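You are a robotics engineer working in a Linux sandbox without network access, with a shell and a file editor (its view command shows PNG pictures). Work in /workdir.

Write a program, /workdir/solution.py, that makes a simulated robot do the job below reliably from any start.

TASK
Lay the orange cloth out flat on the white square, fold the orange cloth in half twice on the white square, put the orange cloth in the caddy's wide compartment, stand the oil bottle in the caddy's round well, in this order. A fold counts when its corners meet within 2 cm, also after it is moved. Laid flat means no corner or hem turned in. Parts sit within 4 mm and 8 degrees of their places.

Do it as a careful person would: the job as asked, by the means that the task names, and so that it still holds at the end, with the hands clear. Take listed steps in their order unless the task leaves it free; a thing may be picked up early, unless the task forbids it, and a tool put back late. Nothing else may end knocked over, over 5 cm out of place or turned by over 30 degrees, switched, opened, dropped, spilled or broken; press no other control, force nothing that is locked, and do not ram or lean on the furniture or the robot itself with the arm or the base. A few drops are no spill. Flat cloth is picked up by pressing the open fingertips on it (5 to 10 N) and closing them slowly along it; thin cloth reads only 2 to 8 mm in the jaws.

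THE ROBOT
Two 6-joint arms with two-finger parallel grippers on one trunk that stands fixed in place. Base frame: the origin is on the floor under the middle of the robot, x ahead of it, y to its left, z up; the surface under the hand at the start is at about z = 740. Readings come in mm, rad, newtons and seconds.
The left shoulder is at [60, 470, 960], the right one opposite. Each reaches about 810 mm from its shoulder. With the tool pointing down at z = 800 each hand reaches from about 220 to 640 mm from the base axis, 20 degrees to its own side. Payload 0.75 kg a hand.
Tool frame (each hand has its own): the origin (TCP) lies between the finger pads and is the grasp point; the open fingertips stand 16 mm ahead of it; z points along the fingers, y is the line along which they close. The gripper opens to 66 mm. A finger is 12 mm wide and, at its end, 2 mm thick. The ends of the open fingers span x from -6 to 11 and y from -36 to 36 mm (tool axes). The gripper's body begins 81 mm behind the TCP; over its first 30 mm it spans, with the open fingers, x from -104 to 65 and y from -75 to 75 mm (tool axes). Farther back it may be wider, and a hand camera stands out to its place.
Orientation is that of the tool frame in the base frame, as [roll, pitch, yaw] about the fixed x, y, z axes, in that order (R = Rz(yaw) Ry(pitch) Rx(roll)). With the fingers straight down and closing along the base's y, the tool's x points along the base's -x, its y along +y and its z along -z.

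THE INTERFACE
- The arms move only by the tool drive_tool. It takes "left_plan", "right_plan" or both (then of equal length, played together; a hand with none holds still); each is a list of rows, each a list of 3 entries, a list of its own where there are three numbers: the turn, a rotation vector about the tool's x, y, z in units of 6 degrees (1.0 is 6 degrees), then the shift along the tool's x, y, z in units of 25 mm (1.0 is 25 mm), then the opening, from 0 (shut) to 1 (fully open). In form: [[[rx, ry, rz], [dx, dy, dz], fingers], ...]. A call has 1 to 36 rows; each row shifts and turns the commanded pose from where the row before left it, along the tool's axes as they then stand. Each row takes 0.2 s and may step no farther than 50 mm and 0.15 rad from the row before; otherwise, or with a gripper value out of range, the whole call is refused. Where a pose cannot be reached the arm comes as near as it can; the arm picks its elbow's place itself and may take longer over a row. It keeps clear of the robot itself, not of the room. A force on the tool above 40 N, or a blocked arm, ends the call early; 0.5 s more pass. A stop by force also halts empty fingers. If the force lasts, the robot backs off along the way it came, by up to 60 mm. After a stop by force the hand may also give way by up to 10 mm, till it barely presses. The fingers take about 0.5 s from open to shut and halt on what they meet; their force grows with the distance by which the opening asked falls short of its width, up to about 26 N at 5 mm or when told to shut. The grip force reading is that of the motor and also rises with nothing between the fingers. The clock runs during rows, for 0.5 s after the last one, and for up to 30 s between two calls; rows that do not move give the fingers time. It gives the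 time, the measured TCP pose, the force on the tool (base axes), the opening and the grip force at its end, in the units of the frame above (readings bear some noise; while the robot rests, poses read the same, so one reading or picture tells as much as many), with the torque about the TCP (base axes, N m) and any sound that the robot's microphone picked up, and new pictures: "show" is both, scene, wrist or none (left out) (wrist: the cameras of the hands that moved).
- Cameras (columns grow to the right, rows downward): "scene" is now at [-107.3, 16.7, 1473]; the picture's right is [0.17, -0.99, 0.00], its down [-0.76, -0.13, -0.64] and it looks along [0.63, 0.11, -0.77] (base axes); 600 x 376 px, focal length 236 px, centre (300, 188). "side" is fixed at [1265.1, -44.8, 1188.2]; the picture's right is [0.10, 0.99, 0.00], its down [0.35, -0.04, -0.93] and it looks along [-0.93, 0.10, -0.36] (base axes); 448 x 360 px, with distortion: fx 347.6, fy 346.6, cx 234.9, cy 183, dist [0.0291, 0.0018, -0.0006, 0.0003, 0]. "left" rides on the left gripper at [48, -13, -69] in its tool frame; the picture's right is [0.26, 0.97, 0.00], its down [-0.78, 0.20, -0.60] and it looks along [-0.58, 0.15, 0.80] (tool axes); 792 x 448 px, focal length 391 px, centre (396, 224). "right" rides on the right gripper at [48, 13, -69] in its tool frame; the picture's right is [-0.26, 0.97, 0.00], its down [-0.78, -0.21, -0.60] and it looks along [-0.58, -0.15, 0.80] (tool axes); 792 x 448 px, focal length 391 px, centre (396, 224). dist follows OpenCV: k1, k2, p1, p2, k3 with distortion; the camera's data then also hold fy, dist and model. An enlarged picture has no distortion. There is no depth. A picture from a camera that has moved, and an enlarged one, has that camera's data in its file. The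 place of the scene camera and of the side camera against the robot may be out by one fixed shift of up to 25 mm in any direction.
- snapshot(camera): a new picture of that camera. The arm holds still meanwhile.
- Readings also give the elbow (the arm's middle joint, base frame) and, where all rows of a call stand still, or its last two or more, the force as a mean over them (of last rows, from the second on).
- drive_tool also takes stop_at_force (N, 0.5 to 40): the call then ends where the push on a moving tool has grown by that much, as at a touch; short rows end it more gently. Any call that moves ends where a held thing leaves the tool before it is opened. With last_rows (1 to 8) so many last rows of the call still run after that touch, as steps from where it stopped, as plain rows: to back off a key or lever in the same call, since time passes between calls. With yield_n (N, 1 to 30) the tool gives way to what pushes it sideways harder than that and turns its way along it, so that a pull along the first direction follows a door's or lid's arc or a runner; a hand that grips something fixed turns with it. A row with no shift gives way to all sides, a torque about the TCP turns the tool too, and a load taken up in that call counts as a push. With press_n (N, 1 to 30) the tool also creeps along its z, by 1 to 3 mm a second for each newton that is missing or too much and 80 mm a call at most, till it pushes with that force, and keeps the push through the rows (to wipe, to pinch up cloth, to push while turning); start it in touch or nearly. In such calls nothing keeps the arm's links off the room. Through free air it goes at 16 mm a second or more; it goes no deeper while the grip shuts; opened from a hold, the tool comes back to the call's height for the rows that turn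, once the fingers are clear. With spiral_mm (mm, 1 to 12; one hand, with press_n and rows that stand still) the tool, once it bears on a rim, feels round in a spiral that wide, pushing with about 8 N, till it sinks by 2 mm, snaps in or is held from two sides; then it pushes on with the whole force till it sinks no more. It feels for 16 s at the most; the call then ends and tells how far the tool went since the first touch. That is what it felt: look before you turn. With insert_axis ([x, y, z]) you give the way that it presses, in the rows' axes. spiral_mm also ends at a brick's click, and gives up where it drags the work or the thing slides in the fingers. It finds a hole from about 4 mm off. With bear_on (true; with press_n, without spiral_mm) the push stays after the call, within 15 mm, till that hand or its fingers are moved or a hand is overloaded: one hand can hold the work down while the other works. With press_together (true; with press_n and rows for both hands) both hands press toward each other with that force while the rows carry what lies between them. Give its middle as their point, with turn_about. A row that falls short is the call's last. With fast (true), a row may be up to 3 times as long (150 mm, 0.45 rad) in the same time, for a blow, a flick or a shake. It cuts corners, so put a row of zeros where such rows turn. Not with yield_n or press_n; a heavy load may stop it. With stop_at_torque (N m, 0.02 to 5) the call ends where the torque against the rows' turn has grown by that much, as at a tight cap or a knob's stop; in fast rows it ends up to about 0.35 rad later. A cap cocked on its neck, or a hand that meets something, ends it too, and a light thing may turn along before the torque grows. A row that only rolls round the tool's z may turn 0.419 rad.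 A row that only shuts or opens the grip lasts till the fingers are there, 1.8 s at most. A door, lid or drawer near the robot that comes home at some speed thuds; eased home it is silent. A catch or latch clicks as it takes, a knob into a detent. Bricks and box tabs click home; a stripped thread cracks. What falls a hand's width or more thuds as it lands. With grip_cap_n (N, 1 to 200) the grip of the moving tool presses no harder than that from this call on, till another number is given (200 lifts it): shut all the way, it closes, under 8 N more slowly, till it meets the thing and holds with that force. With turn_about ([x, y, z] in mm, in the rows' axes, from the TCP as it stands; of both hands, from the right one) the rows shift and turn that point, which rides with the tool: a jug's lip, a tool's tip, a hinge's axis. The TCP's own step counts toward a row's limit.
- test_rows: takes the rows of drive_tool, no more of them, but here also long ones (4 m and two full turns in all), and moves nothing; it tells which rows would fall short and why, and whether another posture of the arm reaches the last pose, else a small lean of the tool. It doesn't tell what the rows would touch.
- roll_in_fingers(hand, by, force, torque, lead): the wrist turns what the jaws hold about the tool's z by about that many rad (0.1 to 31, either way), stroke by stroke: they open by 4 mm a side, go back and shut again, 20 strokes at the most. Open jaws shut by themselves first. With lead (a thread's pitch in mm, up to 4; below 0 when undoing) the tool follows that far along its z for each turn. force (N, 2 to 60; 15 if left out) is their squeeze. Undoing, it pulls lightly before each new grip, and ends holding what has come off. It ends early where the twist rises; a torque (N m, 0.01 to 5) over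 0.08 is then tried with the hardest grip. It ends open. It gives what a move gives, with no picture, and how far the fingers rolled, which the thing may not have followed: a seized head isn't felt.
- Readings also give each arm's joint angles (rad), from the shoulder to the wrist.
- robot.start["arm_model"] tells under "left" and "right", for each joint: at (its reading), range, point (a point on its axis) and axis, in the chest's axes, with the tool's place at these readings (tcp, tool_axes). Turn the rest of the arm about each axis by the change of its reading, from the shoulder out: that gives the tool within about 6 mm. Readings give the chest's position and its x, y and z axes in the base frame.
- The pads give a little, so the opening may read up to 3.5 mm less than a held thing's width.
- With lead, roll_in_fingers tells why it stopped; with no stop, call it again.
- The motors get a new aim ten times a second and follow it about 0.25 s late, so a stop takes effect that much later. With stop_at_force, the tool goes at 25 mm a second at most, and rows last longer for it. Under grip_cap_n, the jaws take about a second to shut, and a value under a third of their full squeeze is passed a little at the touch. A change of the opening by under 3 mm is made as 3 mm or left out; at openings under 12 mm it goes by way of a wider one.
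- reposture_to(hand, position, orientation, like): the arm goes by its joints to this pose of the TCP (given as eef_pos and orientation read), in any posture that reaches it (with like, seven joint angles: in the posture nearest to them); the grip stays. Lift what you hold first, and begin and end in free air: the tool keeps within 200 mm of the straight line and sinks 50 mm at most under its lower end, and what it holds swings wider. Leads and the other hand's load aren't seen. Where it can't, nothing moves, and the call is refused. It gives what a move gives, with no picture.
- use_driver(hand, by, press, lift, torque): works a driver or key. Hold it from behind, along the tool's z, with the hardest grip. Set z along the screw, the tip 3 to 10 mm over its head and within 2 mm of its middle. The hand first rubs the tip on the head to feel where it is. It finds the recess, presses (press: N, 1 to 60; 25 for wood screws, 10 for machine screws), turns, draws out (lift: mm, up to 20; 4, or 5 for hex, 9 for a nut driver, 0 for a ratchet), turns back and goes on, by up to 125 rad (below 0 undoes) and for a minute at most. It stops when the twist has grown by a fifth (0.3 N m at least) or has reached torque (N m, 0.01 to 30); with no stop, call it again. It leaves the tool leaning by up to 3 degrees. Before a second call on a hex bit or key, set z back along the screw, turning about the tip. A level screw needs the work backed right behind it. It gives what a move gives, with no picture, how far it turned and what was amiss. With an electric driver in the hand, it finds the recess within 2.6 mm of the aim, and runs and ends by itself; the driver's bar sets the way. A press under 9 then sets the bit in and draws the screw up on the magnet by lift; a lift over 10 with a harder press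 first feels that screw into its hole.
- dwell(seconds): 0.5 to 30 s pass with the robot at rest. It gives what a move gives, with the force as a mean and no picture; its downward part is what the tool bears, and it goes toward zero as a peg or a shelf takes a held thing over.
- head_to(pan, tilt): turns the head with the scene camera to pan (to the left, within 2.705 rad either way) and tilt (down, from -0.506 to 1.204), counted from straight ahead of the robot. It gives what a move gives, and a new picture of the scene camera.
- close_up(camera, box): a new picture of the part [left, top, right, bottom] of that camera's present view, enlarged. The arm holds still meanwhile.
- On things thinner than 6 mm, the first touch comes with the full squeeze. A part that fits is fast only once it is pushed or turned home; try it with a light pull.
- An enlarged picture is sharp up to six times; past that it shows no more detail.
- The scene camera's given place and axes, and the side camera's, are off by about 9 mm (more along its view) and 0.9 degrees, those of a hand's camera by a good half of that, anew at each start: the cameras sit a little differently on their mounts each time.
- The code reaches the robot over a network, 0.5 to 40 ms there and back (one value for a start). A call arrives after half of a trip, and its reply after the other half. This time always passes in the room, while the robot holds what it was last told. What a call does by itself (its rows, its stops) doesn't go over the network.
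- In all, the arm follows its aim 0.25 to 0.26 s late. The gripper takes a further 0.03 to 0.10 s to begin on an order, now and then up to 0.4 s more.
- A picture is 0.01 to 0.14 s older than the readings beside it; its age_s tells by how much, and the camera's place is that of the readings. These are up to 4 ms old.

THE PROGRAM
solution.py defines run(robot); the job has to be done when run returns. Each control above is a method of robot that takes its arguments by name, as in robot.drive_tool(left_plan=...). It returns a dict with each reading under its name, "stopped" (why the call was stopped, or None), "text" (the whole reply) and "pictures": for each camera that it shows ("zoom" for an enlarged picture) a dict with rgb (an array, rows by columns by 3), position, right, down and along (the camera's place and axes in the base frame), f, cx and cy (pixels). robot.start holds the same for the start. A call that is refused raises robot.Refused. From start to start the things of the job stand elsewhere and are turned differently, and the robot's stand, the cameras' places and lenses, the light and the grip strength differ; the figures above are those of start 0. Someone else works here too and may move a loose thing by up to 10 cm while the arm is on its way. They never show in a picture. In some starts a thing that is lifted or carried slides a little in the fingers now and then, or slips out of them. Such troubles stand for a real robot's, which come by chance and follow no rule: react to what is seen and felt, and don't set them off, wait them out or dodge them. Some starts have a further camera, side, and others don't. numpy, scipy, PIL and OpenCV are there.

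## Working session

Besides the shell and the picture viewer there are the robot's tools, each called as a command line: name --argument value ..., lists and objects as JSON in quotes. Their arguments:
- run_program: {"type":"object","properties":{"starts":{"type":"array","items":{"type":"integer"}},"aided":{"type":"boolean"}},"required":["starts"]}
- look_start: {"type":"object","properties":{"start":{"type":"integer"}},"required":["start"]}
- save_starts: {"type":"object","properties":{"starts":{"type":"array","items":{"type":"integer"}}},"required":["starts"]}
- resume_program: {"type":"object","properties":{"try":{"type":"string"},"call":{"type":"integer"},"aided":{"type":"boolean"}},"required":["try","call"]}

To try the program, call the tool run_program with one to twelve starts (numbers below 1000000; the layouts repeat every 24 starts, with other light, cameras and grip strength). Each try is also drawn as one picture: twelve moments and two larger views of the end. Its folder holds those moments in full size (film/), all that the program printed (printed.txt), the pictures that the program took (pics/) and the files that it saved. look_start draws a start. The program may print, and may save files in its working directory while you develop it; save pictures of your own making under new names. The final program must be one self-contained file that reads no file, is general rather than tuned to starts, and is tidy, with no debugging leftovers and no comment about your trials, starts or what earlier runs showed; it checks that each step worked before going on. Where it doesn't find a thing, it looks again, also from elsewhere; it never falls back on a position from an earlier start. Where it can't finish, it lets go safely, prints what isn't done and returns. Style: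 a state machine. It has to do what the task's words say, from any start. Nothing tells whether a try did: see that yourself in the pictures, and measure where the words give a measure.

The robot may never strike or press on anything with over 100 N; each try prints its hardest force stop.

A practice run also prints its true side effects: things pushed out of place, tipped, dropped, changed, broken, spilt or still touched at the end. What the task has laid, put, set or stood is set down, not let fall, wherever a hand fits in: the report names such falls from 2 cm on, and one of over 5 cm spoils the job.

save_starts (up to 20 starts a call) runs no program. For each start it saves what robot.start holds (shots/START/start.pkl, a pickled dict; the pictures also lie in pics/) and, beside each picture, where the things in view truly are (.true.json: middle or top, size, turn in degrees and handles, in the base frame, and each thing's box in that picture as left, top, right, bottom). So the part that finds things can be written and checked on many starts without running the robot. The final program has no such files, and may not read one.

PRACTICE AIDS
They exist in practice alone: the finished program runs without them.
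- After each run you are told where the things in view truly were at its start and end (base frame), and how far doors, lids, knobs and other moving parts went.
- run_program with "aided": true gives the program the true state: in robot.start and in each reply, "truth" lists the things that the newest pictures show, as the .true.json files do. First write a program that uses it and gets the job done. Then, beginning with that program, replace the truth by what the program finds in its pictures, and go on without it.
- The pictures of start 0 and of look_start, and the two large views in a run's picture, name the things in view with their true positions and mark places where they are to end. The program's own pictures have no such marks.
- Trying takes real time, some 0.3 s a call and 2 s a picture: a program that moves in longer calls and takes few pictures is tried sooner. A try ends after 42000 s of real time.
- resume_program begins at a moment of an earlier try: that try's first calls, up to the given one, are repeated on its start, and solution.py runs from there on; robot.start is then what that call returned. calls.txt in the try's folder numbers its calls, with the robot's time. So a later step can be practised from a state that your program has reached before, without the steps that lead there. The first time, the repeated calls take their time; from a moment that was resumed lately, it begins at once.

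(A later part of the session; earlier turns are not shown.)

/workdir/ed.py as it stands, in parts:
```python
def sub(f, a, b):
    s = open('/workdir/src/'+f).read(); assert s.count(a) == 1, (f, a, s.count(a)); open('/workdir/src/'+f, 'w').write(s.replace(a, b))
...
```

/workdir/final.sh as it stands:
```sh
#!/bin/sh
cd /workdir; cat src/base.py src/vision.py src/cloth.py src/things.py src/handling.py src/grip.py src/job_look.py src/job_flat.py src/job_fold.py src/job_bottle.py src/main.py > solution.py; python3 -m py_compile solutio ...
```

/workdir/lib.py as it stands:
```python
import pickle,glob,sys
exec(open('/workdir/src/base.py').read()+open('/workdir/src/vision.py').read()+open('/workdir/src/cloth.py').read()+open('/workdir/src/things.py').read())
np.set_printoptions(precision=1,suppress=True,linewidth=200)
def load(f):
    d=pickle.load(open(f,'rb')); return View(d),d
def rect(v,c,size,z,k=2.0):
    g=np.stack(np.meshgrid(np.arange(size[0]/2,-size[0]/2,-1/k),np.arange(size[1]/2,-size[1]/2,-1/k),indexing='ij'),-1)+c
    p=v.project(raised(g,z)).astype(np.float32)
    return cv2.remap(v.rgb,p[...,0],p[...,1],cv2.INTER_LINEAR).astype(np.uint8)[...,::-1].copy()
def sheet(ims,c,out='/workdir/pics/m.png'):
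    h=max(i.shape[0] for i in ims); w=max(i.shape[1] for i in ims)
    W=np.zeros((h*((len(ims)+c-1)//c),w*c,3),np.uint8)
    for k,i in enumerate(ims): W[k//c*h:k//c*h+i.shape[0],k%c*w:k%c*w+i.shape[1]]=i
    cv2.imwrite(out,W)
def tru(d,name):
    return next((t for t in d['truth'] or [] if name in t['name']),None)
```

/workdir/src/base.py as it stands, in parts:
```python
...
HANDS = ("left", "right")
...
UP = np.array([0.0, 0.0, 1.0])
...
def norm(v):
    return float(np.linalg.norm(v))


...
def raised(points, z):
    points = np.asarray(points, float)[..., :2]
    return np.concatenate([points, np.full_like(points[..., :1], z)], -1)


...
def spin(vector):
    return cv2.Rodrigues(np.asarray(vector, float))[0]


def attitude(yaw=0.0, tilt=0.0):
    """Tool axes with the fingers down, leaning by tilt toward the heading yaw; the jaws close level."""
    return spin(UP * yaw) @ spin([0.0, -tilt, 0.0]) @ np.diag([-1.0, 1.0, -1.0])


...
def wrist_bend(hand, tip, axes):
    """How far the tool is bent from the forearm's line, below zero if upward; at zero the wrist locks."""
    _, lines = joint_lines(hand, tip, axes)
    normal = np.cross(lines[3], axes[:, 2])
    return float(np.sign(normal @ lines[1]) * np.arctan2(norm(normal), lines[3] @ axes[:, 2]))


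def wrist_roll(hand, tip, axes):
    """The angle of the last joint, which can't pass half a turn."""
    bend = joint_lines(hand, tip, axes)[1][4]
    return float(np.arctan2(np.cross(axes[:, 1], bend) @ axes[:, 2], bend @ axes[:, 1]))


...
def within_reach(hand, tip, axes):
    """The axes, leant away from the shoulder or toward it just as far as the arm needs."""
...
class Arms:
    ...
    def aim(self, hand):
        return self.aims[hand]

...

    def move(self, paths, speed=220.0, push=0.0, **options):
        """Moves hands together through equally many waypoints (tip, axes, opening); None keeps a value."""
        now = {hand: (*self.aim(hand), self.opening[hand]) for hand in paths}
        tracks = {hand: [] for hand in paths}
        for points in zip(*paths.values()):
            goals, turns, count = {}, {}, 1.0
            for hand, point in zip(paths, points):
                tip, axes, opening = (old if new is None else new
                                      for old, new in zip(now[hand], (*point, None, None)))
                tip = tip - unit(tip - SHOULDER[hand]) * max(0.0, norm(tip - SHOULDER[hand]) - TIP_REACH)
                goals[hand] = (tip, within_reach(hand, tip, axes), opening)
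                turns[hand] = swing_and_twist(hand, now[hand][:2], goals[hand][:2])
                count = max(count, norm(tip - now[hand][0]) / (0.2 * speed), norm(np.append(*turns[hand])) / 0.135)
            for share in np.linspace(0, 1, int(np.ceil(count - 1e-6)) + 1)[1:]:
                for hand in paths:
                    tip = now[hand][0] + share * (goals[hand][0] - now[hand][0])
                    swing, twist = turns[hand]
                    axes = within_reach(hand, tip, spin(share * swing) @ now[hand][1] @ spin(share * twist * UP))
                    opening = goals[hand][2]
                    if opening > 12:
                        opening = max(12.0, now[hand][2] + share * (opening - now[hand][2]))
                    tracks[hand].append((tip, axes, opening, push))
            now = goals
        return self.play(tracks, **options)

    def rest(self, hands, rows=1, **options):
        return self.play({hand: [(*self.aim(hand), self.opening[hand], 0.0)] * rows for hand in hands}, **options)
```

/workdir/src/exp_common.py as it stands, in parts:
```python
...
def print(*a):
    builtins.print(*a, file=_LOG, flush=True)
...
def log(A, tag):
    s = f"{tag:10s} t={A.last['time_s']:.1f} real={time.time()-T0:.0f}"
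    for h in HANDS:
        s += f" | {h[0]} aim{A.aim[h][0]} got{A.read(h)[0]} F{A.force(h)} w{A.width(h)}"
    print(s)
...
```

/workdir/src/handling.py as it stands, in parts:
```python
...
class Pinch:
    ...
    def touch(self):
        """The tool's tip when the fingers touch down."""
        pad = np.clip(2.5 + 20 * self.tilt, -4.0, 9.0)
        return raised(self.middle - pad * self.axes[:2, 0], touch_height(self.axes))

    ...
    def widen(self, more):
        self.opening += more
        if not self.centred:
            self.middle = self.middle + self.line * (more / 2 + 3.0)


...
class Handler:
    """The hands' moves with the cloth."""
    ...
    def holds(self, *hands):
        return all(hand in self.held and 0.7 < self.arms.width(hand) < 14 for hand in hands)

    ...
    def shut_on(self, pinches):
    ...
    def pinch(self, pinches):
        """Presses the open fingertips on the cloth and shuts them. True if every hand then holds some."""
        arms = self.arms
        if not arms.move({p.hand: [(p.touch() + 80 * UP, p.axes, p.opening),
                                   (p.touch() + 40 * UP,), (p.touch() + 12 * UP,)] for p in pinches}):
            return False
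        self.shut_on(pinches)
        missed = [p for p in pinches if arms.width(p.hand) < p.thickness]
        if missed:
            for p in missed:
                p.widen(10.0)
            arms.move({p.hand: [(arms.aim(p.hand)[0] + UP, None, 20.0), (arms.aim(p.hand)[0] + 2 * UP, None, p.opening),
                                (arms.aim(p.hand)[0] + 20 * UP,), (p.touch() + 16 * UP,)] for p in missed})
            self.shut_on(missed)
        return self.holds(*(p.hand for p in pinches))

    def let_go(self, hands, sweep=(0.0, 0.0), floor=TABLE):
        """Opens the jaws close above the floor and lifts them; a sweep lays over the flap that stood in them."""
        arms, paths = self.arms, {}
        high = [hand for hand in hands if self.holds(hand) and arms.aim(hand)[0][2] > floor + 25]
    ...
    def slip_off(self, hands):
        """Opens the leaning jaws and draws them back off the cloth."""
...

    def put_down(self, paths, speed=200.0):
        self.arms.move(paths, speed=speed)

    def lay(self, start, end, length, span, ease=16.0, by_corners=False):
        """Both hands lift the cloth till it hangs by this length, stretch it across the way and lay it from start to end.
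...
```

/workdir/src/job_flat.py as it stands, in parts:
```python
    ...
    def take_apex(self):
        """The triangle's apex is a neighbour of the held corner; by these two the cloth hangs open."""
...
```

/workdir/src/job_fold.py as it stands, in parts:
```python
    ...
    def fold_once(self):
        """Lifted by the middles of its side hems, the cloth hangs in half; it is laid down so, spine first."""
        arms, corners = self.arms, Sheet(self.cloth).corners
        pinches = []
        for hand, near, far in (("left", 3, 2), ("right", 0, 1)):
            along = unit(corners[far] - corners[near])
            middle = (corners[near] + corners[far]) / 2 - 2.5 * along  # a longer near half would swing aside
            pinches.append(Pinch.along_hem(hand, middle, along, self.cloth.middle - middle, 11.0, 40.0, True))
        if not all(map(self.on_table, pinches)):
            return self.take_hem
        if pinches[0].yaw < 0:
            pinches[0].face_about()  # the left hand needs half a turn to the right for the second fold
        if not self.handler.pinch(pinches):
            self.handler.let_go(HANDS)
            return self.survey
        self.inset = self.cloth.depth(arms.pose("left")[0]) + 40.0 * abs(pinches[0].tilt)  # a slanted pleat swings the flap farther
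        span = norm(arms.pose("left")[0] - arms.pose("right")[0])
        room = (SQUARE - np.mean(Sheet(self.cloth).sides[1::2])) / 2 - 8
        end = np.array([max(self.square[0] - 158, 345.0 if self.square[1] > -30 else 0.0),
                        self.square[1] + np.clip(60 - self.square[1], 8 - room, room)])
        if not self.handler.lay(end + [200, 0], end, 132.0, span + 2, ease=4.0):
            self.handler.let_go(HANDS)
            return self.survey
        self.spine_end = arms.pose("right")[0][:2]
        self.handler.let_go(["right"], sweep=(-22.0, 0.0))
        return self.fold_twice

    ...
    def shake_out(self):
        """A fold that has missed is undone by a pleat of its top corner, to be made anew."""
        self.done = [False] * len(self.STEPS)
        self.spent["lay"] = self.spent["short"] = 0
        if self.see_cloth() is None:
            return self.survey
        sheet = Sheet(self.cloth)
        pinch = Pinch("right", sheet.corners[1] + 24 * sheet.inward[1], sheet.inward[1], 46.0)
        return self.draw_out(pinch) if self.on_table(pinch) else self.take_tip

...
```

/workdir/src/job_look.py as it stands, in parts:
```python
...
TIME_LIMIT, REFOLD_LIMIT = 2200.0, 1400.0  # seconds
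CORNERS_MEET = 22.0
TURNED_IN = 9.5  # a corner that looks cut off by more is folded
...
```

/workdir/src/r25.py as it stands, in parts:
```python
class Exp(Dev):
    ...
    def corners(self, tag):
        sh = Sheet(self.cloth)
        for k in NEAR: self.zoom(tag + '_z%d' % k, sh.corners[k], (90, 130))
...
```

```bash
cd /workdir; sed -n '/^def attitude/,/^class Arms/p' src/base.py | head -150; cat > an76.py <<'E'
import re,glob,sys
for r in sys.argv[1:]:
    for D in sorted(glob.glob(f'runs/{r}_start*/')):
        L=open(D+'log.txt').read().split('\n')
        for i,l in enumerate(L):
            if 'left the tool' not in l: continue
            h='r' if 'right hand' in l else 'l'; row=re.search(r'row (\d+)',l).group(1)
            W=lambda x: (re.search(r'\| %s \[.*?\] w([\d.]+)'%h,x) or [0,None])[1]
            pre=[x for x in L[:i] if W(x)]; post=[x for x in L[i:] if W(x)]
            pin=[x for x in L[:i] if 'PINCH' in x and "('%s'"%h in x][-1]; pin=re.search(r"\('%s', (.*?\]), '(.*?)', (\d+)"%h,pin)
            st=[x for x in L[:i] if x.startswith('##')][-1].split()[1]
            hc=next((x for x in L[i:i+6] if 'hand->corners' in x),None); hc=hc and min(eval(hc.split('corners')[1]).get('right' if h=='r' else 'left',[-1]))
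            print(D[5:-1].replace('_start','/'),h,st,post[0].split()[0].split('<')[0],pre[-1].split()[0].split('<')[0],'row',row,'w',W(pre[-1]),W(post[0]),'corner',hc,pin.group(2),pin.group(3))
E
python3 an76.py 057 060 061 062
```

```text
def attitude(yaw=0.0, tilt=0.0):
    """Tool axes with the fingers down, leaning by tilt toward the heading yaw; the jaws close level."""
    return spin(UP * yaw) @ spin([0.0, -tilt, 0.0]) @ np.diag([-1.0, 1.0, -1.0])


# ---------------------------------------------------------------- the arms

def radial(hand, point):
    return bearing(np.asarray(point)[:2] - SHOULDER[hand][:2])


def extension(hand, tip, axes):
    """How far the arm is stretched; low poses count for more, since the elbow stays above the shoulder."""
    wrist = tip - WRIST_TO_TIP * axes[:, 2] - SHOULDER[hand]
    from_elbow = np.hypot(max(norm(wrist[:2]) - LOWEST_ELBOW[0], 0.0), min(wrist[2] - LOWEST_ELBOW[1], 0.0))
    return max(norm(wrist), WRIST_REACH + from_elbow - (FOREARM - 8.0))


def joint_lines(hand, tip, axes):
    """A point on each joint's axis, and the axis, with the elbow up."""
    shoulder, wrist = SHOULDER[hand], tip - WRIST_TO_TIP * axes[:, 2]
    along, length = unit(wrist - shoulder), norm(wrist - shoulder)
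    across = unit(np.cross(UP, along))
    foot = (UPPER_ARM ** 2 - FOREARM ** 2 + length ** 2) / (2 * length)
    elbow = shoulder + foot * along + np.sqrt(max(UPPER_ARM ** 2 - foot ** 2, 0.0)) * np.cross(along, across)
    forearm = unit(wrist - elbow)
    return ([shoulder, shoulder, elbow, wrist, wrist, wrist],
            [UP, across, across, forearm, unit(np.cross(forearm, axes[:, 2])), axes[:, 2]])


def wrist_bend(hand, tip, axes):
    """How far the tool is bent from the forearm's line, below zero if upward; at zero the wrist locks."""
    _, lines = joint_lines(hand, tip, axes)
    normal = np.cross(lines[3], axes[:, 2])
    return float(np.sign(normal @ lines[1]) * np.arctan2(norm(normal), lines[3] @ axes[:, 2]))


def wrist_roll(hand, tip, axes):
    """The angle of the last joint, which can't pass half a turn."""
    bend = joint_lines(hand, tip, axes)[1][4]
    return float(np.arctan2(np.cross(axes[:, 1], bend) @ axes[:, 2], bend @ axes[:, 1]))


def swing_and_twist(hand, before, after):
    """The swing of the tool's z and the twist about it from one pose to another, the way round that the wrist can go."""
    normal = np.cross(before[1][:, 2], after[1][:, 2])
    swing = unit(normal) * np.arctan2(norm(normal), before[1][:, 2] @ after[1][:, 2])
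    swung = spin(swing) @ before[1]
    twist = bearing(swung.T @ after[1][:, 0])
    roll = wrist_roll(hand, *before)
    roll += wrapped(wrist_roll(hand, after[0], swung) - roll) - twist
    return swing, twist + 2 * np.pi * np.round(roll / (2 * np.pi))


def displaced(lines, offsets, tip, axes):
    """The pose after each joint has turned by its offset."""
    for point, axis, angle in list(zip(*lines, offsets))[::-1]:
        turn = spin(axis * angle)
        tip, axes = point + turn @ (tip - point), turn @ axes
    return tip, axes


def within_reach(hand, tip, axes):
    """The axes, leant away from the shoulder or toward it just as far as the arm needs."""
    across = raised(heading(radial(hand, tip) + np.pi / 2), 0.0)
    for _ in range(180):
        if extension(hand, tip, axes) <= WRIST_REACH:
            break
        axes = spin(-0.01 * across) @ axes
    for _ in range(90):
        back = spin(0.01 * across) @ axes
        if wrist_bend(hand, tip, axes) >= 0.3 or extension(hand, tip, back) > WRIST_REACH:
            break
        axes = back
    return axes


def lean_from(partner, place, yaw):
    """The tilt that keeps a hand's body clear of the other hand."""
    if partner is None:
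        return 0.0
    toward = partner[:2] - place[:2]
    return float(heading(yaw) @ unit(toward) * np.interp(norm(toward), [220.0, 310.0], [0.45, 0.0]))


def level_attitude(hand, tip, yaw, partner=None):
    """The most upright (yaw, tilt) with level jaws, as near to yaw as the arm reaches; or None."""
    outward = radial(hand, tip)
    wanted = wrapped(yaw - outward, np.pi)
    for share in np.linspace(1.0, 0.0, 11):
        swing = wanted * share
        for tilt in np.arange(max(0.0, lean_from(partner, tip, outward + swing)), 0.81, 0.02):
            if extension(hand, tip, attitude(outward + swing, tilt)) <= WRIST_REACH - 3:
                if abs(np.sin(swing)) * np.sin(tilt) < 0.3:
                    return outward + swing, tilt
                break
    return None


def joint_turns(lines, before, after):
    """How far each joint turns on a short way between two poses."""
    effect = np.array([np.append(np.cross(axis, after[0] - point), 200 * axis) for point, axis in zip(*lines)]).T
    change = np.append(after[0] - before[0], 200 * Rotation.from_matrix(after[1] @ before[1].T).as_rotvec())
    return np.linalg.solve(effect.T @ effect + 25 * np.eye(6), effect.T @ change)


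def levers(lines, place):
    """For each joint, the lever of a downward force at this place."""
    return np.array([axis @ np.cross(place - point, -UP) for point, axis in zip(*lines)])


def joint_lag(lines, tip, axes, trend, push):
    """How far each joint rests from its command: by weight, by friction against its trend (-1 to 1) and by a push down."""
    load = levers(lines, tip - 120 * axes[:, 2]) / 500
    return SAG * load - trend * (FRICTION + LOADED_FRICTION * load) - push * COMPLIANCE * levers(lines, tip)


class Arms:
057/25 l take_tail lay shut_on row 2 w 1.8 0.7 corner None yaw -1.50 tilt 0.46 askew 0.55 op 36 36
057/32 r take_tip lay_kite shut_on row 3 w 3.2 0.8 corner 673 yaw -1.39 tilt 0.00 askew 0.00 op 30 0
057/32 r take_tip lay_kite shut_on row 3 w 4.6 0.0 corner None yaw -1.35 tilt 0.00 askew 0.00 op 30 1
057/33 l lay_toward lay lay row 5 w 1.7 0.0 corner 285 yaw -1.57 tilt 0.07 askew 0.00 op 30 2
057/33 r lay_away lay lay row 6 w 2.0 0.6 corner 263 yaw 2.47 tilt 0.14 askew 0.00 op 30 1
057/34 l lay_toward lay shut_on row 2 w 3.3 0.0 corner None yaw -0.66 tilt 0.42 askew 0.00 op 30 4
057/45 r lay_away lay shut_on row 2 w 2.2 0.6 corner None yaw 2.26 tilt 0.18 askew 0.00 op 30 2
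060/48 r take_tip lay_kite shut_on row 3 w 5.6 0.0 corner None yaw 1.67 tilt 0.00 askew 0.00 op 36 32
060/50 l lay_toward put_down lay row 26 w 2.8 0.0 corner None yaw -1.68 tilt 0.13 askew 0.00 op 30 8
060/50 r take_tip lay_kite shut_on row 3 w 2.8 0.0 corner None yaw 1.50 tilt 0.00 askew 0.00 op 36 19
060/52 l take_tail lay shut_on row 2 w 4.3 0.0 corner None yaw -0.17 tilt 0.30 askew 0.43 op 36 52
060/52 r take_tip lay_kite shut_on row 3 w 3.5 0.0 corner None yaw 0.53 tilt 0.78 askew 0.33 op 36 35
060/52 l lay_toward lay shut_on row 2 w 3.5 0.0 corner None yaw -0.69 tilt 0.23 askew 0.00 op 30 2
060/54 l lay_toward lay shut_on row 2 w 2.6 0.0 corner None yaw -1.54 tilt 0.23 askew 0.00 op 30 0
060/54 l take_tail lay shut_on row 2 w 3.1 0.0 corner None yaw 0.10 tilt 0.06 askew 0.00 op 36 47
060/54 l lay_toward lay shut_on row 2 w 3.6 0.0 corner None yaw -2.17 tilt 0.16 askew 0.00 op 30 95
060/56 l take_tail lay shut_on row 2 w 4.5 0.0 corner None yaw -0.46 tilt 0.54 askew 0.39 op 36 14
060/56 l lay_toward put_down lay row 36 w 2.7 0.6 corner None yaw -1.36 tilt 0.36 askew 0.00 op 30 12
061/62 r shake_out lay_kite shut_on row 3 w 3.4 0.0 corner None yaw 0.77 tilt 0.00 askew 0.00 op 30 13
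061/64 r shake_out lay_kite shut_on row 3 w 3.6 0.0 corner None yaw 0.73 tilt 0.06 askew 0.00 op 30 15
061/66 r shake_out lay_kite shut_on row 3 w 2.2 0.0 corner None yaw 0.79 tilt 0.26 askew 0.00 op 30 25
061/69 r lay_toward put_down lay row 36 w 1.6 0.0 corner None yaw 0.85 tilt 0.00 askew 0.00 op 30 4
061/69 r shake_out lay_kite shut_on row 3 w 2.4 0.0 corner None yaw 0.80 tilt 0.00 askew 0.00 op 30 21
061/71 l lay_toward lay shut_on row 2 w 2.3 0.4 corner None yaw -0.83 tilt 0.26 askew 0.00 op 30 2
061/71 r shake_out lay_kite shut_on row 3 w 4.8 0.0 corner None yaw 0.73 tilt 0.16 askew 0.00 op 30 13
061/71 l lay_toward lay shut_on row 2 w 2.7 0.0 corner None yaw -1.35 tilt 0.37 askew 0.00 op 30 3
062/72 r take_tip put_down lay_kite row 5 w 1.6 0.0 corner None yaw 2.29 tilt 0.00 askew 0.00 op 30 15
062/72 l lay_away lay shut_on row 2 w 3.5 0.0 corner None yaw -0.65 tilt 0.02 askew 0.00 op 30 1
062/72 r take_tip lay_kite lay_kite row 5 w 2.6 0.0 corner 445 yaw 1.37 tilt 0.00 askew 0.00 op 30 2
062/74 r lay_toward lay shut_on row 2 w 2.9 0.0 corner None yaw 0.33 tilt 0.10 askew 0.00 op 30 1
062/74 r lay_toward lay shut_on row 2 w 2.3 0.0 corner None yaw 0.41 tilt 0.15 askew 0.00 op 30 2
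062/74 l lay_toward lay shut_on row 2 w 2.7 0.0 corner None yaw -1.72 tilt 0.17 askew 0.00 op 30 8
062/76 r lay_toward lay shut_on row 2 w 1.9 0.8 corner 282 yaw 0.24 tilt 0.07 askew 0.00 op 30 4
062/76 r lay_toward put_down lay row 7 w 2.1 0.8 corner None yaw 0.44 tilt 0.04 askew 0.00 op 30 0
062/77 r take_tip lay_kite shut_on row 3 w 5.1 0.0 corner None yaw 0.21 tilt 0.00 askew 0.00 op 30 1
062/77 r take_tail lay put_down row 1 w 0.8 0.8 corner None yaw 1.51 tilt 0.28 askew 0.00 op 30 1
062/77 r take_tip lay_kite lay_kite row 7 w 2.0 0.0 corner 446 yaw 0.45 tilt 0.58 askew 0.86 op 30 13
062/78 r take_tip lay_kite shut_on row 3 w 2.5 0.0 corner None yaw 1.27 tilt 0.00 askew 0.00 op 30 110
062/80 l lay_toward lay shut_on row 2 w 1.9 0.4 corner None yaw -0.79 tilt 0.10 askew 0.00 op 30 2
062/81 l lay_toward lay shut_on row 2 w 1.9 0.6 corner None yaw -1.58 tilt 0.08 askew 0.00 op 30 2
062/81 r take_tip lay_kite shut_on row 3 w 2.2 0.6 corner None yaw -0.39 tilt 0.00 askew 0.00 op 30 3
062/82 r lay_toward put_down lay row 8 w 2.0 0.3 corner None yaw 1.55 tilt 0.42 askew 0.31 op 30 3
```

```bash
cd /workdir; ls runs/062_start76 | grep -v '^[av][0-9]'; sed -n 56,66p runs/062_start76/calls.txt | cut -c1-300; sed -n 1,60p sur/mock.py
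```

```text
calls.txt
film
film.png
log.txt
pics
printed.txt
solution.py
56 82.9 s drive_tool
57 83.8 s drive_tool
58 88.0 s drive_tool
59 88.1 s close_up
60 95.9 s drive_tool
61 101.3 s drive_tool
62 109.1 s drive_tool
63 112.7 s drive_tool
64 116.7 s drive_tool
65 116.7 s close_up
66 116.8 s close_up
# local mock of the robot interface (my own stand-in physics), for smoke tests only
import sys, os; sys.path.insert(0,'/workdir/sur')
from rec import *
Z=np.array([0,0,740.])
class Refused(Exception): pass
class Mock:
    Refused=Refused
    def __init__(m,seed,S=None,flat=False):
        rng=m.rng=np.random.default_rng(seed); m.S=np.array(S or [(450,60),(500,10),(500,110),(400,10),(600,10),(500,-90),(550,60)][seed%7],float)
        s=m.s=Sim(tc=.01,n=14,young=3e3,visc=1.5,mu=.8,mut=.8)
        if not flat: heap(s,rng)
        to=m.S if flat else np.array([m.S[0]-40,m.S[1]-370]); s.d.qpos.reshape(-1,3)[:,:2]+=(to-s.P[:,:2].mean(0))/1000; mujoco.mj_forward(s.m,s.d)
        m.t=0; m.idle=0; m.cmd={h:(np.array([300+rng.uniform(0,30),SIDE[h]*200,1050.]),attitude()) for h in HANDS}; m.w={h:66. for h in HANDS}; m.held={h:False for h in HANDS}; m.open={h:[] for h in HANDS}
        m.pan,m.tilt=0,.85; m.start=m.reply({'scene':m.scene()}); m.calls=0
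    def scene(m,box=(0,0,600,376)):
        t=m.tilt; l,tp,r,b=box; k=min(600/(r-l),376/(b-tp)); W,H=int((r-l)*k),int((b-tp)*k)
        return m.render(np.array([-107,0,1473.]),np.array([0,-1,0.]),np.array([-np.sin(t),0,-np.cos(t)]),np.array([np.cos(t),0,-np.sin(t)]),236*k,(300-l)*k,(188-tp)*k,W,H)
    def wrist(m,h):
        p,R=m.cmd[h]; g=SIDE[h]; B=np.array([[.26*g,.97,0],[-.78,.2*g,-.6],[-.58,.15*g,.8]]); u,_,v=np.linalg.svd(B); B=u@v@R.T
        return m.render(p+R@[48,-13*g,-69],*B,391,396,224,792,448)
    def render(m,pos,right,down,along,f,cx,cy,W,H):
        B=np.array([right,down,along]); im=np.full((H,W,3),120,np.uint8)
        def poly(P,c,n=1):
            P=np.concatenate([np.linspace(a,b,n,endpoint=False) for a,b in zip(P,np.roll(P,-1,0))]) if n>1 else P
            Q=(P-pos)@B.T; Q=Q[Q[:,2]>15]
            if len(Q)>2: cv2.fillConvexPoly(im,cv2.convexHull(((Q[:,:2]/Q[:,2:]*f+[cx-.5,cy-.5])*8).astype(np.int32)),c,cv2.LINE_AA,3)
        poly(raised(rectangle(m.S+[30,60],(760,1300)),740),(160,135,110),30); poly(raised(rectangle(m.S,380),740),(195,195,195),30)
        P=m.s.P+Z; T=P[m.s.tri]; n=np.cross(T[:,1]-T[:,0],T[:,2]-T[:,0]); n=np.abs(n[:,2])/np.linalg.norm(n,axis=1)
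        for k in np.argsort(-np.linalg.norm(T.mean(1)-pos,axis=1)): poly(T[k],(np.array([175,115,50])*(.75+.25*n[k])).tolist())
        poly(raised(rectangle(np.array([50,0.]),(244,1200)),833),(60,60,70),30)
        return dict(rgb=im,position=pos,right=right,down=down,along=along,f=f,cx=cx,cy=cy)
    def reply(m,pics=None,text=''):
        r=dict(time_s=m.t,stopped=None,text=text,pictures=pics or {})
        for h in HANDS:
            p,R=m.cmd[h]; p=p+max(0,740.5+9*norm(R[:2,2])-(p+16*R[:,2])[2])*UP
            r.update({h+'_eef_pos':p.tolist(),h+'_orientation':Rotation.from_matrix(R).as_euler('xyz').tolist(),h+'_contact_force':[0,0,0],h+'_grip_width':max(m.w[h],2.*m.held[h]),h+'_grip_force':0,h+'_joint angles':[0]*7})
        r['truth']=[dict(name='orange cloth',own_corners=(m.s.corners()+Z).round().tolist(),lies_open=round(outline(m.s).area/9e4,2) if pics else 0,top_z=round(m.s.P[:,2].max()+740)),dict(name='white square',top=[*m.S,740])]
        return r
    def tip(m,h): p,R=m.cmd[h]; t=p+16*R[:,2]-Z; t[2]=max(t[2],1); return t
    def step(m,T):
        m.t+=T; g={h[0]:(m.tip(h)+m.off[h],) for h in HANDS if m.held[h]}; m.idle=0 if g else m.idle+T
        if m.idle<1: m.s.go(T,**g)
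    off={}
    def drive_tool(m,left_plan=None,right_plan=None,show=None,fast=False,**o):
        plans={h:p for h,p in (('left',left_plan),('right',right_plan)) if p is not None}; n={len(p) for p in plans.values()}; text=''; m.calls+=1
        assert len(n)==1 and 1<=min(n)<=36
        for k in range(min(n)):
            for h,p in plans.items():
                r,d,f=p[k]; r=np.radians(6)*np.array(r); d=25*np.array(d); assert 0<=f<=1 and norm(r)<=.15*(1+2*fast) and norm(d)<=50*(1+2*fast)
                P,R=m.cmd[h]; P,R=P+R@d,R@spin(r); tip=P+16*R[:,2]
                if extension(h,tip,R)>596: text='out of reach'; print('MOCK out of reach',h,tip.round()); break
                if abs(wrist_bend(h,tip,R))<.12: print('MOCK singular',h,tip.round())
                m.cmd[h]=(P,R); w=f*66
                if w>12: m.open[h]=(m.open[h]+[(m.tip(h),w)] if w<m.w[h] else [(m.tip(h),w)])[-5:]
                if w<8 and m.w[h]>=8:
                    c,ww=m.open[h][0] if m.open[h] else (m.tip(h),20); q=(m.s.P-raised(c,m.tip(h)[2]))@R; cost=np.maximum(np.abs(q[:,0])/13,np.abs(q[:,1])/(ww/2+5))+(q[:,2]>14)*9+(q[:,2]<-60)*9
                    idx=np.flatnonzero(cost<max(1,min(cost.min()+.01,1.4)))
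                    if len(idx):
                        m.s.grab(h[0],idx); m.held[h]=True; m.off[h]=2*UP; E=m.s.e0+'lr'.index(h[0])*m.s.n**2+idx; m.s.m.eq_data[E,3:6]*=.5
                if w>=8 and m.held[h]: m.s.drop(h[0]); m.held[h]=False
```

```bash
cd /workdir; cat > an77.py <<'E'
# replays Handler.lay offline from the logged hang poses and shows the wrist rolls
from lib import *
import re
exec(open('src/handling.py').read())
class Stub(Arms):
    def __init__(s,aims): s.aims=dict(aims); s.opening={h:0. for h in HANDS}; s.log=[]
    def pose(s,h): return s.aims[h]
    def width(s,h): return 2.
    def play(s,tracks,**k):
        s.log.append({h:np.array([(wrist_roll(h,*t[:2]),wrist_bend(h,*t[:2])) for t in T]) for h,T in tracks.items()})
        for h,T in tracks.items(): s.aims[h]=T[-1][:2]
        return True
if __name__=='__main__':
  for r in sys.argv[1:]:
    for D in sorted(glob.glob(f'runs/{r}_start*/')):
        L=open(D+'log.txt').read()
        for m in re.finditer(r"LOOK (\d+) take_apex.*\n(?:   sheet.*\n)?  PINCH \[\('l', (\[.*?\]), 'yaw (\S+) tilt (\S+).*\n(?:  [ps].*\n)+## lay_toward (\S+).*\n  lay.*\n  lay.*?\| l \[(.*?)\].*\nLOOK.*\n.*\n(?:  STOP.*\n)?  put_down.*?t=(\S+) \| l \[(.*?)\]",L):
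            v,d=load(D+f'v{int(m.group(1)):02d}_take_apex.pkl'); R=d['hands']['right'][:2]
            A=Stub({'right':R,'left':(raised(np.array(eval(m.group(2))),742),attitude(float(m.group(3)),float(m.group(4))))}); H=Handler(A); H.held={h:None for h in HANDS}
            a=np.array(m.group(6).split(),float); b=np.array(m.group(8).split(),float); span=norm(A.aims['left'][0]-R[0]); span+=np.clip(276-span,3,16); y=a[1]-span/2
            H.lay(np.array([a[0],y]),np.array([b[0]+14*0-14,y]),288.,span,by_corners=True); H.slip_off(HANDS)
            print(D[5:-1],m.group(5),'dur %.0f'%(float(m.group(7))-float(m.group(5))),'yaw',m.group(3),'rows',[len(l['left']) for l in A.log],*[f"{h[0]} roll {A.log[1][h][-1,0]:.1f} {A.log[2][h][-1,0]:.1f} {A.log[3][h][-1,0]:.1f} bend {A.log[2][h][-1,1]:.1f}" for h in HANDS])
E
python3 an77.py 062 | head -40
```

```text
062_start72 125.7 dur 17 yaw -1.64 rows [1, 18, 60, 51] l roll -2.1 -0.8 -1.0 bend 0.3 r roll -1.2 2.9 -3.0 bend 0.3
062_start72 231.6 dur 16 yaw -1.59 rows [1, 18, 60, 51] l roll -2.1 -0.6 -0.9 bend 0.3 r roll -1.1 2.9 -3.0 bend 0.3
062_start72 318.0 dur 16 yaw -1.68 rows [1, 16, 60, 51] l roll -2.2 -0.6 -0.8 bend 0.3 r roll -0.8 2.9 -3.1 bend 0.3
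062_start72 384.4 dur 16 yaw -1.50 rows [1, 16, 60, 51] l roll -2.0 -0.6 -0.9 bend 0.3 r roll -0.9 2.9 -3.1 bend 0.3
062_start73 105.9 dur 9 yaw -1.44 rows [1, 16, 15, 6] l roll -2.0 -0.3 -0.6 bend 0.3 r roll -1.2 -2.8 -2.5 bend 0.3
062_start74 65.9 dur 19 yaw -1.45 rows [1, 21, 60, 51] l roll -2.2 -0.5 -0.8 bend 0.3 r roll -0.9 2.9 -3.1 bend 0.3
062_start74 385.9 dur 19 yaw -1.35 rows [1, 19, 60, 51] l roll -2.3 -0.4 -0.7 bend 0.3 r roll -0.7 2.9 -3.1 bend 0.4
062_start75 100.7 dur 8 yaw -1.60 rows [1, 16, 15, 6] l roll -2.0 -0.4 -0.7 bend 0.3 r roll -1.1 -2.7 -2.4 bend 0.3
062_start76 82.9 dur 18 yaw -1.49 rows [1, 18, 60, 51] l roll -2.0 0.3 -0.2 bend 0.3 r roll -1.1 2.9 -2.9 bend 0.3
062_start76 182.2 dur 17 yaw -1.31 rows [1, 20, 15, 6] l roll -2.2 0.2 -0.2 bend 0.3 r roll -1.1 -3.0 -2.6 bend 0.3
062_start76 287.1 dur 17 yaw -1.42 rows [1, 17, 15, 6] l roll -2.2 0.2 -0.2 bend 0.3 r roll -1.1 -3.0 -2.7 bend 0.3
062_start76 355.1 dur 9 yaw -2.07 rows [1, 16, 15, 6] l roll -2.0 -0.2 -0.6 bend 0.3 r roll -1.3 -2.8 -2.5 bend 0.3
062_start76 475.4 dur 17 yaw -1.42 rows [1, 19, 15, 6] l roll -2.1 0.3 -0.2 bend 0.3 r roll -1.2 -2.9 -2.6 bend 0.3
062_start77 156.6 dur 16 yaw -1.50 rows [1, 19, 59, 6] l roll -2.1 -1.2 -1.4 bend 0.3 r roll -1.2 2.9 3.1 bend 0.3
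062_start77 263.1 dur 17 yaw -1.58 rows [1, 20, 59, 51] l roll -2.1 -1.2 -1.3 bend 0.3 r roll -1.3 2.9 -3.1 bend 0.3
062_start78 78.1 dur 9 yaw -1.62 rows [1, 18, 15, 6] l roll -2.1 -0.2 -0.5 bend 0.3 r roll -1.1 -2.8 -2.5 bend 0.3
062_start78 296.7 dur 8 yaw -1.42 rows [1, 16, 15, 6] l roll -1.9 -0.3 -0.7 bend 0.3 r roll -1.2 -2.7 -2.4 bend 0.3
062_start78 493.6 dur 18 yaw -1.52 rows [1, 17, 15, 6] l roll -2.1 0.2 -0.2 bend 0.3 r roll -0.8 -3.0 -2.6 bend 0.3
062_start79 79.0 dur 16 yaw -1.18 rows [1, 18, 59, 51] l roll -1.9 -0.5 -0.8 bend 0.3 r roll -1.1 2.9 -3.1 bend 0.3
062_start79 266.4 dur 16 yaw -1.43 rows [1, 17, 60, 51] l roll -2.1 -0.3 -0.7 bend 0.3 r roll -1.1 2.9 -3.1 bend 0.4
062_start80 125.0 dur 16 yaw -1.07 rows [1, 17, 60, 51] l roll -2.0 0.3 -0.1 bend 0.3 r roll -1.1 2.9 -2.9 bend 0.3
062_start80 346.9 dur 17 yaw -1.21 rows [1, 18, 14, 6] l roll -1.8 0.2 -0.2 bend 0.3 r roll -1.3 -3.0 -2.6 bend 0.3
062_start81 270.1 dur 18 yaw -1.92 rows [1, 16, 60, 51] l roll -2.1 -0.7 -1.0 bend 0.3 r roll -1.2 2.9 -3.0 bend 0.3
062_start81 345.2 dur 17 yaw -1.02 rows [1, 17, 60, 51] l roll -2.1 -0.6 -0.8 bend 0.3 r roll -0.7 2.9 -3.0 bend 0.3
062_start82 60.1 dur 9 yaw -1.68 rows [1, 18, 15, 6] l roll -2.1 -0.5 -0.8 bend 0.3 r roll -1.1 -2.5 -2.3 bend 0.3
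062_start82 420.1 dur 11 yaw -1.52 rows [1, 18, 15, 6] l roll -2.1 -0.5 -0.8 bend 0.3 r roll -1.1 -2.5 -2.2 bend 0.3
062_start82 479.1 dur 9 yaw -1.34 rows [1, 18, 15, 6] l roll -2.3 -0.3 -0.6 bend 0.3 r roll -0.7 -2.7 -2.4 bend 0.3
062_start83 62.5 dur 9 yaw -1.30 rows [1, 16, 15, 6] l roll -2.4 0.3 0.1 bend 0.4 r roll -0.9 -2.3 -2.1 bend 0.3
```

```bash
cd /workdir; SEL="rows[:1]" python3 an73.py 056 057 060 061 062 | awk '{print}' | sed 's/  */ /g' | cut -c1-200 | awk '{e=$1; match($0,/slack ?-?[0-9]+/); s=substr($0,RSTART+5,RLENGTH-5); match($0,/Br\([^,]*/); br=substr($0,RSTART+3,RLENGTH-3); match($0,/Bl\([^,]*/); bl=substr($0,RSTART+3,RLENGTH-3); printf "%s:%s/%s/%s  ", e, s+0, br+0, bl+0} END {print ""}'; grep -A12 '^## fold_once' runs/062_start80/log.txt | cut -c1-220 | head -14
```

```text
4:29/1/0  4:16/3/-8  4:23/26/-1  4:26/-23/-2  4:22/-10/-14  5:22/-20/-27  5:18/0/-8  5:37/-10/-2  5:18/5/-13  5:18/-11/-20  6:14/6/-24  6:20/0/-16  6:19/-2/-24  6:17/-15/-8  6:33/-8/1  6:17/-15/1  6:29/-4/3  6:34/-16/-6  7:15/6/-21  7:34/-5/-17  7:18/-3/-12  7:13/-28/-12  7:24/-14/-11  7:20/-11/-14  8:17/-13/-10  8:16/-12/-22  8:22/-8/-26  8:28/-26/-21  8:19/-3/-14  8:15/-4/-10  9:14/-15/3  9:30/-12/-11  9:19/-4/-2  9:27/0/-6  9:14/7/-6  10:21/4/-25  10:27/-2/-6  10:18/-6/-9  10:30/2/-23  11:13/-2/-21  11:14/0/-17  11:16/-2/-9  11:16/-11/-32  11:18/-6/-1  12:18/-19/-13  13:18/-1/13  13:27/6/5  14:18/22/-10  14:19/5/-4  15:24/-27/0  16:15/-8/-4  17:8/-5/2  17:16/-6/1  17:13/-9/-25  18:15/-10/-25  18:29/0/-3  18:17/-26/-9  18:15/-4/-28  19:19/-17/-7  21:23/-15/-23  21:18/-2/-13  22:32/6/-12  24:22/-1/-6  24:30/-26/-20  34:25/-5/-35  39:24/-6/-25  46:28/-4/-21  56:21/-39/-15  61:18/-34/-33  67:25/8/-38  
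## fold_once 211.1 call 133
  PINCH [('l', [423.0, 148.0], 'yaw 1.56 tilt -0.00 askew 0.00 op 40', 129), ('r', [420.0, -142.0], 'yaw 1.60 tilt 0.00 askew 0.00 op 40', 124)]
  pinch<logged_pinch       t=215.1 | l [422.6 148.8 754.4] lag[-0.1 -1.6  1.9] F[ 1 -1  3] w39.2 | r [ 419.6 -141.4  751.7] lag[ 0.1 -2.  -0.8] F[2 1 4] w38.9
  hover<shut_on            t=215.8 | l [422.5 148.8 749. ] lag[-0.3 -1.6  1.5] F[2 0 4] w39.2 | r [ 419.  -141.2  746.5] lag[-0.5 -1.8 -1. ] F[2 2 4] w38.9
  hover<shut_on            t=216.6 | l [421.6 150.2 747.2] lag[-1.4 -1.4 -0.3] F[ 4 -5  0] w39.2 | r [ 419.7 -140.6  745.7] lag[-0.1 -2.7 -1.8] F[-8 -8  3] w38.9
  hover<shut_on            t=217.3 | l [422.4 151.  746.8] lag[-1.5 -0.8 -0.7] F[-3  2  2] w39.2 | r [ 420.4 -139.3  746.4] lag[ 0.8 -2.4 -1.1] F[-8 -7  2] w38.9
  press_on<shut_on         t=218.5 | l [422.7 150.7 738.5] lag[-1.5 -0.6 -2. ] F[ 4 -3 11] w39.2 | r [ 420.2 -137.6  743.4] lag[ 1.3 -0.6  2.9] F[ 1  0 14] w38.9
  shut_on<pinch            t=220.5 | l [422.7 149.1 738.6] lag[-1.6 -2.2  1.3] F[ 1 -2 13] w8.1 | r [ 419.1 -137.6  743.5] lag[ 0.2 -0.7  1.3] F[ 4  2 13] w4.4
  lay<fold_once            t=221.9 | l [423.4 146.9 784.4] lag[ 0.8 -0.1 -0.6] F[ 1 -1 -6] w2.2 | r [ 418.  -137.4  784.7] lag[-1.1 -1.8 -0.3] F[ 1  0 -7] w1.9
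  lay<fold_once            t=224.1 | l [544.6 181.7 907.6] lag[-0.4  0.9  0.6] F[-16   9  -3] w2.2 | r [ 544.8 -111.4  904.1] lag[-0.2 -3.4 -2.9] F[15 10  2] w1.9
LOOK 22 hang None [[562, 181, 781], [515, 179, 779], [539, -127, 777], [561, -109, 785]] (0.09, 924.0) real 1779
   hand->corners {'left': [128, 132, 335, 316], 'right': [318, 318, 128, 120]}
  put_down<lay             t=226.3 | l [346.4 181.  747.4] lag[1.4 0.2 0.4] F[ 7 -7 -6] w2.2 | r [ 344.6 -108.1  747.7] lag[-0.4 -0.1  0.7] F[ 8  8 -5] w1.9
```

```bash
cd /workdir; for k in 73 75 77 79 83; do echo $k; grep -A9 '^## take_spine' runs/062_start$k/log.txt | grep 'scoop' | awk 'NR%5==0' | cut -c1-120; done; grep -h 'scoop' runs/061*/log.txt | awk 'NR%5==0' | sed 's/.* w/w/' | tr '\n' ' '; grep -h -A8 '^## shake_out' runs/06[12]*/log.txt | grep 'shut_on<pinch\|lay_kite<' | sed 's/ *t=.* w/ w/' | tr '\n' ' ' | sed 's/shut_on<pinch/\nP/g; s/lay_kite<draw_out//g' | tr '\n' ';'; grep -n "def shake_out" -A12 src/r43.py
```

```text
73
  scoop<take_spine         t=283.2 | l [403.2 -20.1 780. ] lag[-0.8  0.4 -3.4] F[ 3 -2 -7] w8.1
  scoop<take_spine         t=305.4 | l [404.2 -23.5 779.5] lag[ 0.3  0.5 -2. ] F[ 5 -4 -8] w4.1
75
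  scoop<take_spine         t=203.2 | l [407.9 -32.  780.6] lag[-1.   1.4 -1.9] F[-2  0 -6] w2.9
  scoop<take_spine         t=226.1 | l [403.8 -39.4 776.5] lag[-1.7  2.  -3.5] F[ 2 -2 -6] w4.3
77
  scoop<take_spine         t=398.1 | l [403.8  26.9 780.6] lag[-0.4  1.  -3. ] F[ 1  0 -6] w5.5
79
  scoop<take_spine         t=398.0 | l [406.9   7.3 779.8] lag[-0.3  1.8 -3.3] F[ 0 -1 -8] w5.4
83
  scoop<take_spine         t=215.5 | l [ 406.1 -109.2  785. ] lag[-0.9  1.6  2.2] F[-6  7 -1] w2.2
  scoop<take_spine         t=238.7 | l [ 402.9 -110.9  785. ] lag[-0.3  1.4  3.8] F[ 1 -1 -1] w2.9
  scoop<take_spine         t=261.8 | l [ 400.9 -107.9  784. ] lag[-0.6  1.1  1. ] F[ 4 -6 -2] w2.1
  scoop<take_spine         t=284.9 | l [ 400.9 -116.9  782.5] lag[-1.1  0.2  3.9] F[-8  9  1] w3.4
w5.7 w45.1    SPREAD check_scooped [3, 6, 8, 9, 9, 10] w46.8 w45.1 w46.5 w46.5 w46.6 w47.3 LOOK 32 check_scooped area 0.27 [[509, -140, 746], [517, -130, 749], [517, -125, 741], [518, -124, 744]] (0.27, 761.0) real 1674 w46.6 w46.0 REL check_scooped {'Tr': [1, 3, 4], 'Tl': [-11, 6, 5], 'Bl': [-4, -4, 6]} max 13 w3.8 w46.4    SPREAD check_scooped [6, 8, 9, 11, 11, 16] w46.4 w44.8 w45.6 LOOK 28 check_scooped area 0.27 [[466, -119, 747], [461, -123, 747], [466, -120, 745], [463, -116, 743]] (0.26, 755.0) real 1470 w46.6 REL check_scooped {'Tr': [3, -4, 2], 'Tl': [-2, -7, 4], 'Bl': [4, -2, 3]} max 8 w3.8 w4.1 w46.6    SPREAD check_scooped [4, 9, 13, 14, 22, 26] w45.8 w46.7 w45.8 LOOK 28 check_scooped area 0.28 [[481, -99, 744], [483, -73, 749], [465, -114, 741], [484, -88, 743]] (0.27, 762.0) real 1565 w45.4 w46.4 REL check_scooped {'Tr': [0, -5, 0], 'Tl': [-9, -5, 7], 'Bl': [-2, -1, 9]} max 12 w9.0 w44.8 w46.7 w46.1 w44.3    SPREAD check_scooped [2, 5, 6, 7, 9, 13] w47.2 w46.4 w47.2 w46.4 LOOK 39 check_scooped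 area 0.27 [[475, -126, 751], [472, -126, 746], [471, -124, 745], [470, -118, 742]] (0.26, 755.0) real 2282 w46.3 REL check_scooped {'Tr': [0, -6, 3], 'Tl': [1, -8, 4], 'Bl': [5, -6, 9]} max 11 w3.9 w5.9 w45.1    SPREAD check_scooped [5, 6, 9, 13, 14, 14] w46.5 w45.5 w46.5 w45.1 w45.1 w46.4 LOOK 28 check_scooped area 0.27 [[558, -117, 753], [555, -115, 751], [557, -128, 744], [559, -123, 742]] (0.26, 757.0) real 1603 w46.2 w46.0 w46.2 w46.4   ;P w1.1   ;P w0.0   ;P w3.7    w2.7    w2.7   ;P w3.4    w0.0   ;P w0.0   ;P w4.9    w2.7   ;P w0.0   ;P w3.1    w2.5   ;P w3.6    w0.0   ;P w2.2    w1.9    w1.9   ;P w2.2    w0.0   ;P w0.0   ;P w0.0   ;P w2.4    w0.0   ;P w1.8    w1.8    w1.8   ;P w4.8    w0.0   ;P w10.2    w10.2    w10.2   ;P w3.4    w3.2    w3.0   ;P w0.0   ;P w7.9   ;P w4.3    w2.2    w2.2   ;P w3.8    w2.2    w2.2   ;P w3.7    w3.7    w3.0   ;P w4.8    w4.2    w3.8   ;P w3.8    w3.8    w3.8   ;P w3.1    w3.1    w3.1 29:    def shake_out(self):
30-        self.done = [False] * 4; sh = Sheet(self.cloth); self.spent['lay'] = self.spent['short'] = 0
31-        return self.draw_out(Pinch('right', sh.corners[1] + 30 * sh.inward[1], sh.inward[1], 30.0))
32-def run(robot):
33-    J = begin(robot, Exp4); A = J.arms; state = J.survey if getattr(robot, "flat", False) else J.take_tip
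34-    while state and (A.last['time_s'] < 600 or J.done[0]) and not J.done[2] and J.spent['spine'] < 4:
35-        state = step(J, state)
36-    print('END', state, A.last['time_s'], J.done)
```

```bash
cd /workdir; mkdir -p old/v14; cp src/*.py old/v14/; cat > /tmp/e.py <<'E'
from ed import *
sub('base.py','''def swing_and_twist(hand, before, after):
    """The swing of the tool's z and the twist about it from one pose to another, the way round that the wrist can go."""''',
'''def swing_and_twist(hand, before, after, go_round):
    """The swing of the tool's z and the twist about it from one pose to another.

    Where the wrist's stop is in the way, the twist goes the long way round, or else ends before the stop.
    """''')
sub('base.py','''    return swing, twist + 2 * np.pi * np.round(roll / (2 * np.pi))''','''    return swing, twist + (2 * np.pi * np.round(roll / (2 * np.pi)) if go_round else roll - np.clip(roll, -2.8, 2.8))''')
sub('base.py','def move(self, paths, speed=220.0, push=0.0, **options):','def move(self, paths, speed=220.0, push=0.0, go_round=True):')
sub('base.py','''                goals[hand] = (tip, within_reach(hand, tip, axes), opening)
                turns[hand] = swing_and_twist(hand, now[hand][:2], goals[hand][:2])
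''','''                turns[hand] = swing, twist = swing_and_twist(hand, now[hand][:2], (tip, within_reach(hand, tip, axes)), go_round)
                goals[hand] = tip, spin(swing) @ now[hand][1] @ spin(twist * UP), opening
''')
sub('base.py','        return self.play(tracks, **options)\n\n    def rest','        return self.play(tracks)\n\n    def rest')
sub('handling.py','''    def put_down(self, paths, speed=200.0):
        self.arms.move(paths, speed=speed)''','''    def put_down(self, paths, speed=200.0):
        """Moves hands that hold the cloth low; a wrist that went the long way round would wring it."""
        self.arms.move(paths, speed=speed, go_round=False)''')
sub('handling.py','0.7 < self.arms.width(hand) < 14','0.95 < self.arms.width(hand) < 14')
sub('handling.py','''        self.shut_on(pinches)
        missed = [p for p in pinches if arms.width(p.hand) < p.thickness]
        if missed:
            for p in missed:
                p.widen(10.0)
            arms.move({p.hand: [(arms.aim(p.hand)[0] + UP, None, 20.0), (arms.aim(p.hand)[0] + 2 * UP, None, p.opening),
                                (arms.aim(p.hand)[0] + 20 * UP,), (p.touch() + 16 * UP,)] for p in missed})
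            self.shut_on(missed)
''','''        self.shut_on(pinches)
        missed = [p for p in pinches if arms.width(p.hand) < p.thickness]
        doubtful = [p for p in pinches if p not in missed and not p.centred]
        if doubtful:
            arms.move({p.hand: [(arms.aim(p.hand)[0] + 35 * UP,)] for p in doubtful})
            missed += [p for p in doubtful if not self.holds(p.hand)]
        if missed:
            for p in missed:
                p.widen(10.0)
            arms.move({p.hand: [(arms.aim(p.hand)[0] + UP, None, 20.0), (arms.aim(p.hand)[0] + 2 * UP, None, p.opening),
                                (p.touch() + 24 * UP,), (p.touch() + 16 * UP,)] for p in missed})
            self.shut_on(missed)
''')
sub('handling.py','"""Presses the open fingertips on the cloth and shuts them. True if every hand then holds some."""','''"""Presses the open fingertips on the cloth and shuts them. True if every hand then holds some.

        A small bite is tried by a short lift, and one that fails is taken again, wider.
        """''')
sub('job_fold.py','/ 2 - 2.5 * along  #','/ 2 - 1.5 * along  #')
sub('job_fold.py','132.0, span + 2, ease=4.0','132.0, span + 6, ease=4.0')
sub('job_fold.py','sheet.corners[1] + 24 * sheet.inward[1], sheet.inward[1], 46.0','sheet.corners[1] + 24 * sheet.inward[1], sheet.inward[1], 33.0')
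sub('job_look.py','CORNERS_MEET = 22.0','CORNERS_MEET = 26.8')
E
python3 /tmp/e.py; grep -n "swing_and_twist\|move(.*show\|move(.*stop_at\|move(.*through\|move(.*grip_cap" src/base.py src/handling.py src/job_*.py src/grip.py; grep -n "arms.move" src/job_bottle.py; python3 an77.py 062 | head -8
```

```text
src/base.py:130:def swing_and_twist(hand, before, after, go_round):
src/base.py:319:                turns[hand] = swing, twist = swing_and_twist(hand, now[hand][:2], (tip, within_reach(hand, tip, axes)), go_round)
src/job_bottle.py:42:        return self.arms.move({"left": path}, speed=speed, through_slips=False) and self.holds_bottle()
src/job_bottle.py:108:            arms.move({"left": [self.grip.pose(raised(foot, TABLE - 3), 0.0)]}, speed=25, stop_at_force=12)
29:        self.arms.move({"left": [(grip + 45 * UP - 8 * outward,), (grip,), (None, None, 46.0), (None, None, 0.0), (None,)]},
42:        return self.arms.move({"left": path}, speed=speed, through_slips=False) and self.holds_bottle()
108:            arms.move({"left": [self.grip.pose(raised(foot, TABLE - 3), 0.0)]}, speed=25, stop_at_force=12)
110:        arms.move({"left": [(tip, axes), (None, None, 48.0), (None, None, FULL_OPEN), (None,)]})
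112:        arms.move({"left": [(tip - 45 * axes[:, 2],), (raised(tip - 45 * axes[:, 2], tip[2] + 110),)]}, speed=120)
062_start72 125.7 dur 17 yaw -1.64 rows [1, 18, 18, 6] l roll -2.1 -0.8 -1.0 bend 0.3 r roll -1.2 -2.8 -2.4 bend 0.3
062_start72 231.6 dur 16 yaw -1.59 rows [1, 18, 18, 6] l roll -2.1 -0.6 -0.9 bend 0.3 r roll -1.1 -2.8 -2.4 bend 0.3
062_start72 318.0 dur 16 yaw -1.68 rows [1, 16, 18, 6] l roll -2.2 -0.6 -0.8 bend 0.3 r roll -0.8 -2.8 -2.5 bend 0.3
062_start72 384.4 dur 16 yaw -1.50 rows [1, 16, 18, 6] l roll -2.0 -0.6 -0.9 bend 0.3 r roll -0.9 -2.8 -2.5 bend 0.3
062_start73 105.9 dur 9 yaw -1.44 rows [1, 16, 15, 6] l roll -2.0 -0.3 -0.6 bend 0.3 r roll -1.2 -2.8 -2.5 bend 0.3
062_start74 65.9 dur 19 yaw -1.45 rows [1, 21, 18, 6] l roll -2.2 -0.5 -0.8 bend 0.3 r roll -0.9 -2.8 -2.5 bend 0.3
062_start74 385.9 dur 19 yaw -1.35 rows [1, 19, 18, 6] l roll -2.3 -0.4 -0.7 bend 0.3 r roll -0.7 -2.8 -2.5 bend 0.4
062_start75 100.7 dur 8 yaw -1.60 rows [1, 16, 15, 6] l roll -2.0 -0.4 -0.7 bend 0.3 r roll -1.1 -2.7 -2.4 bend 0.3
```

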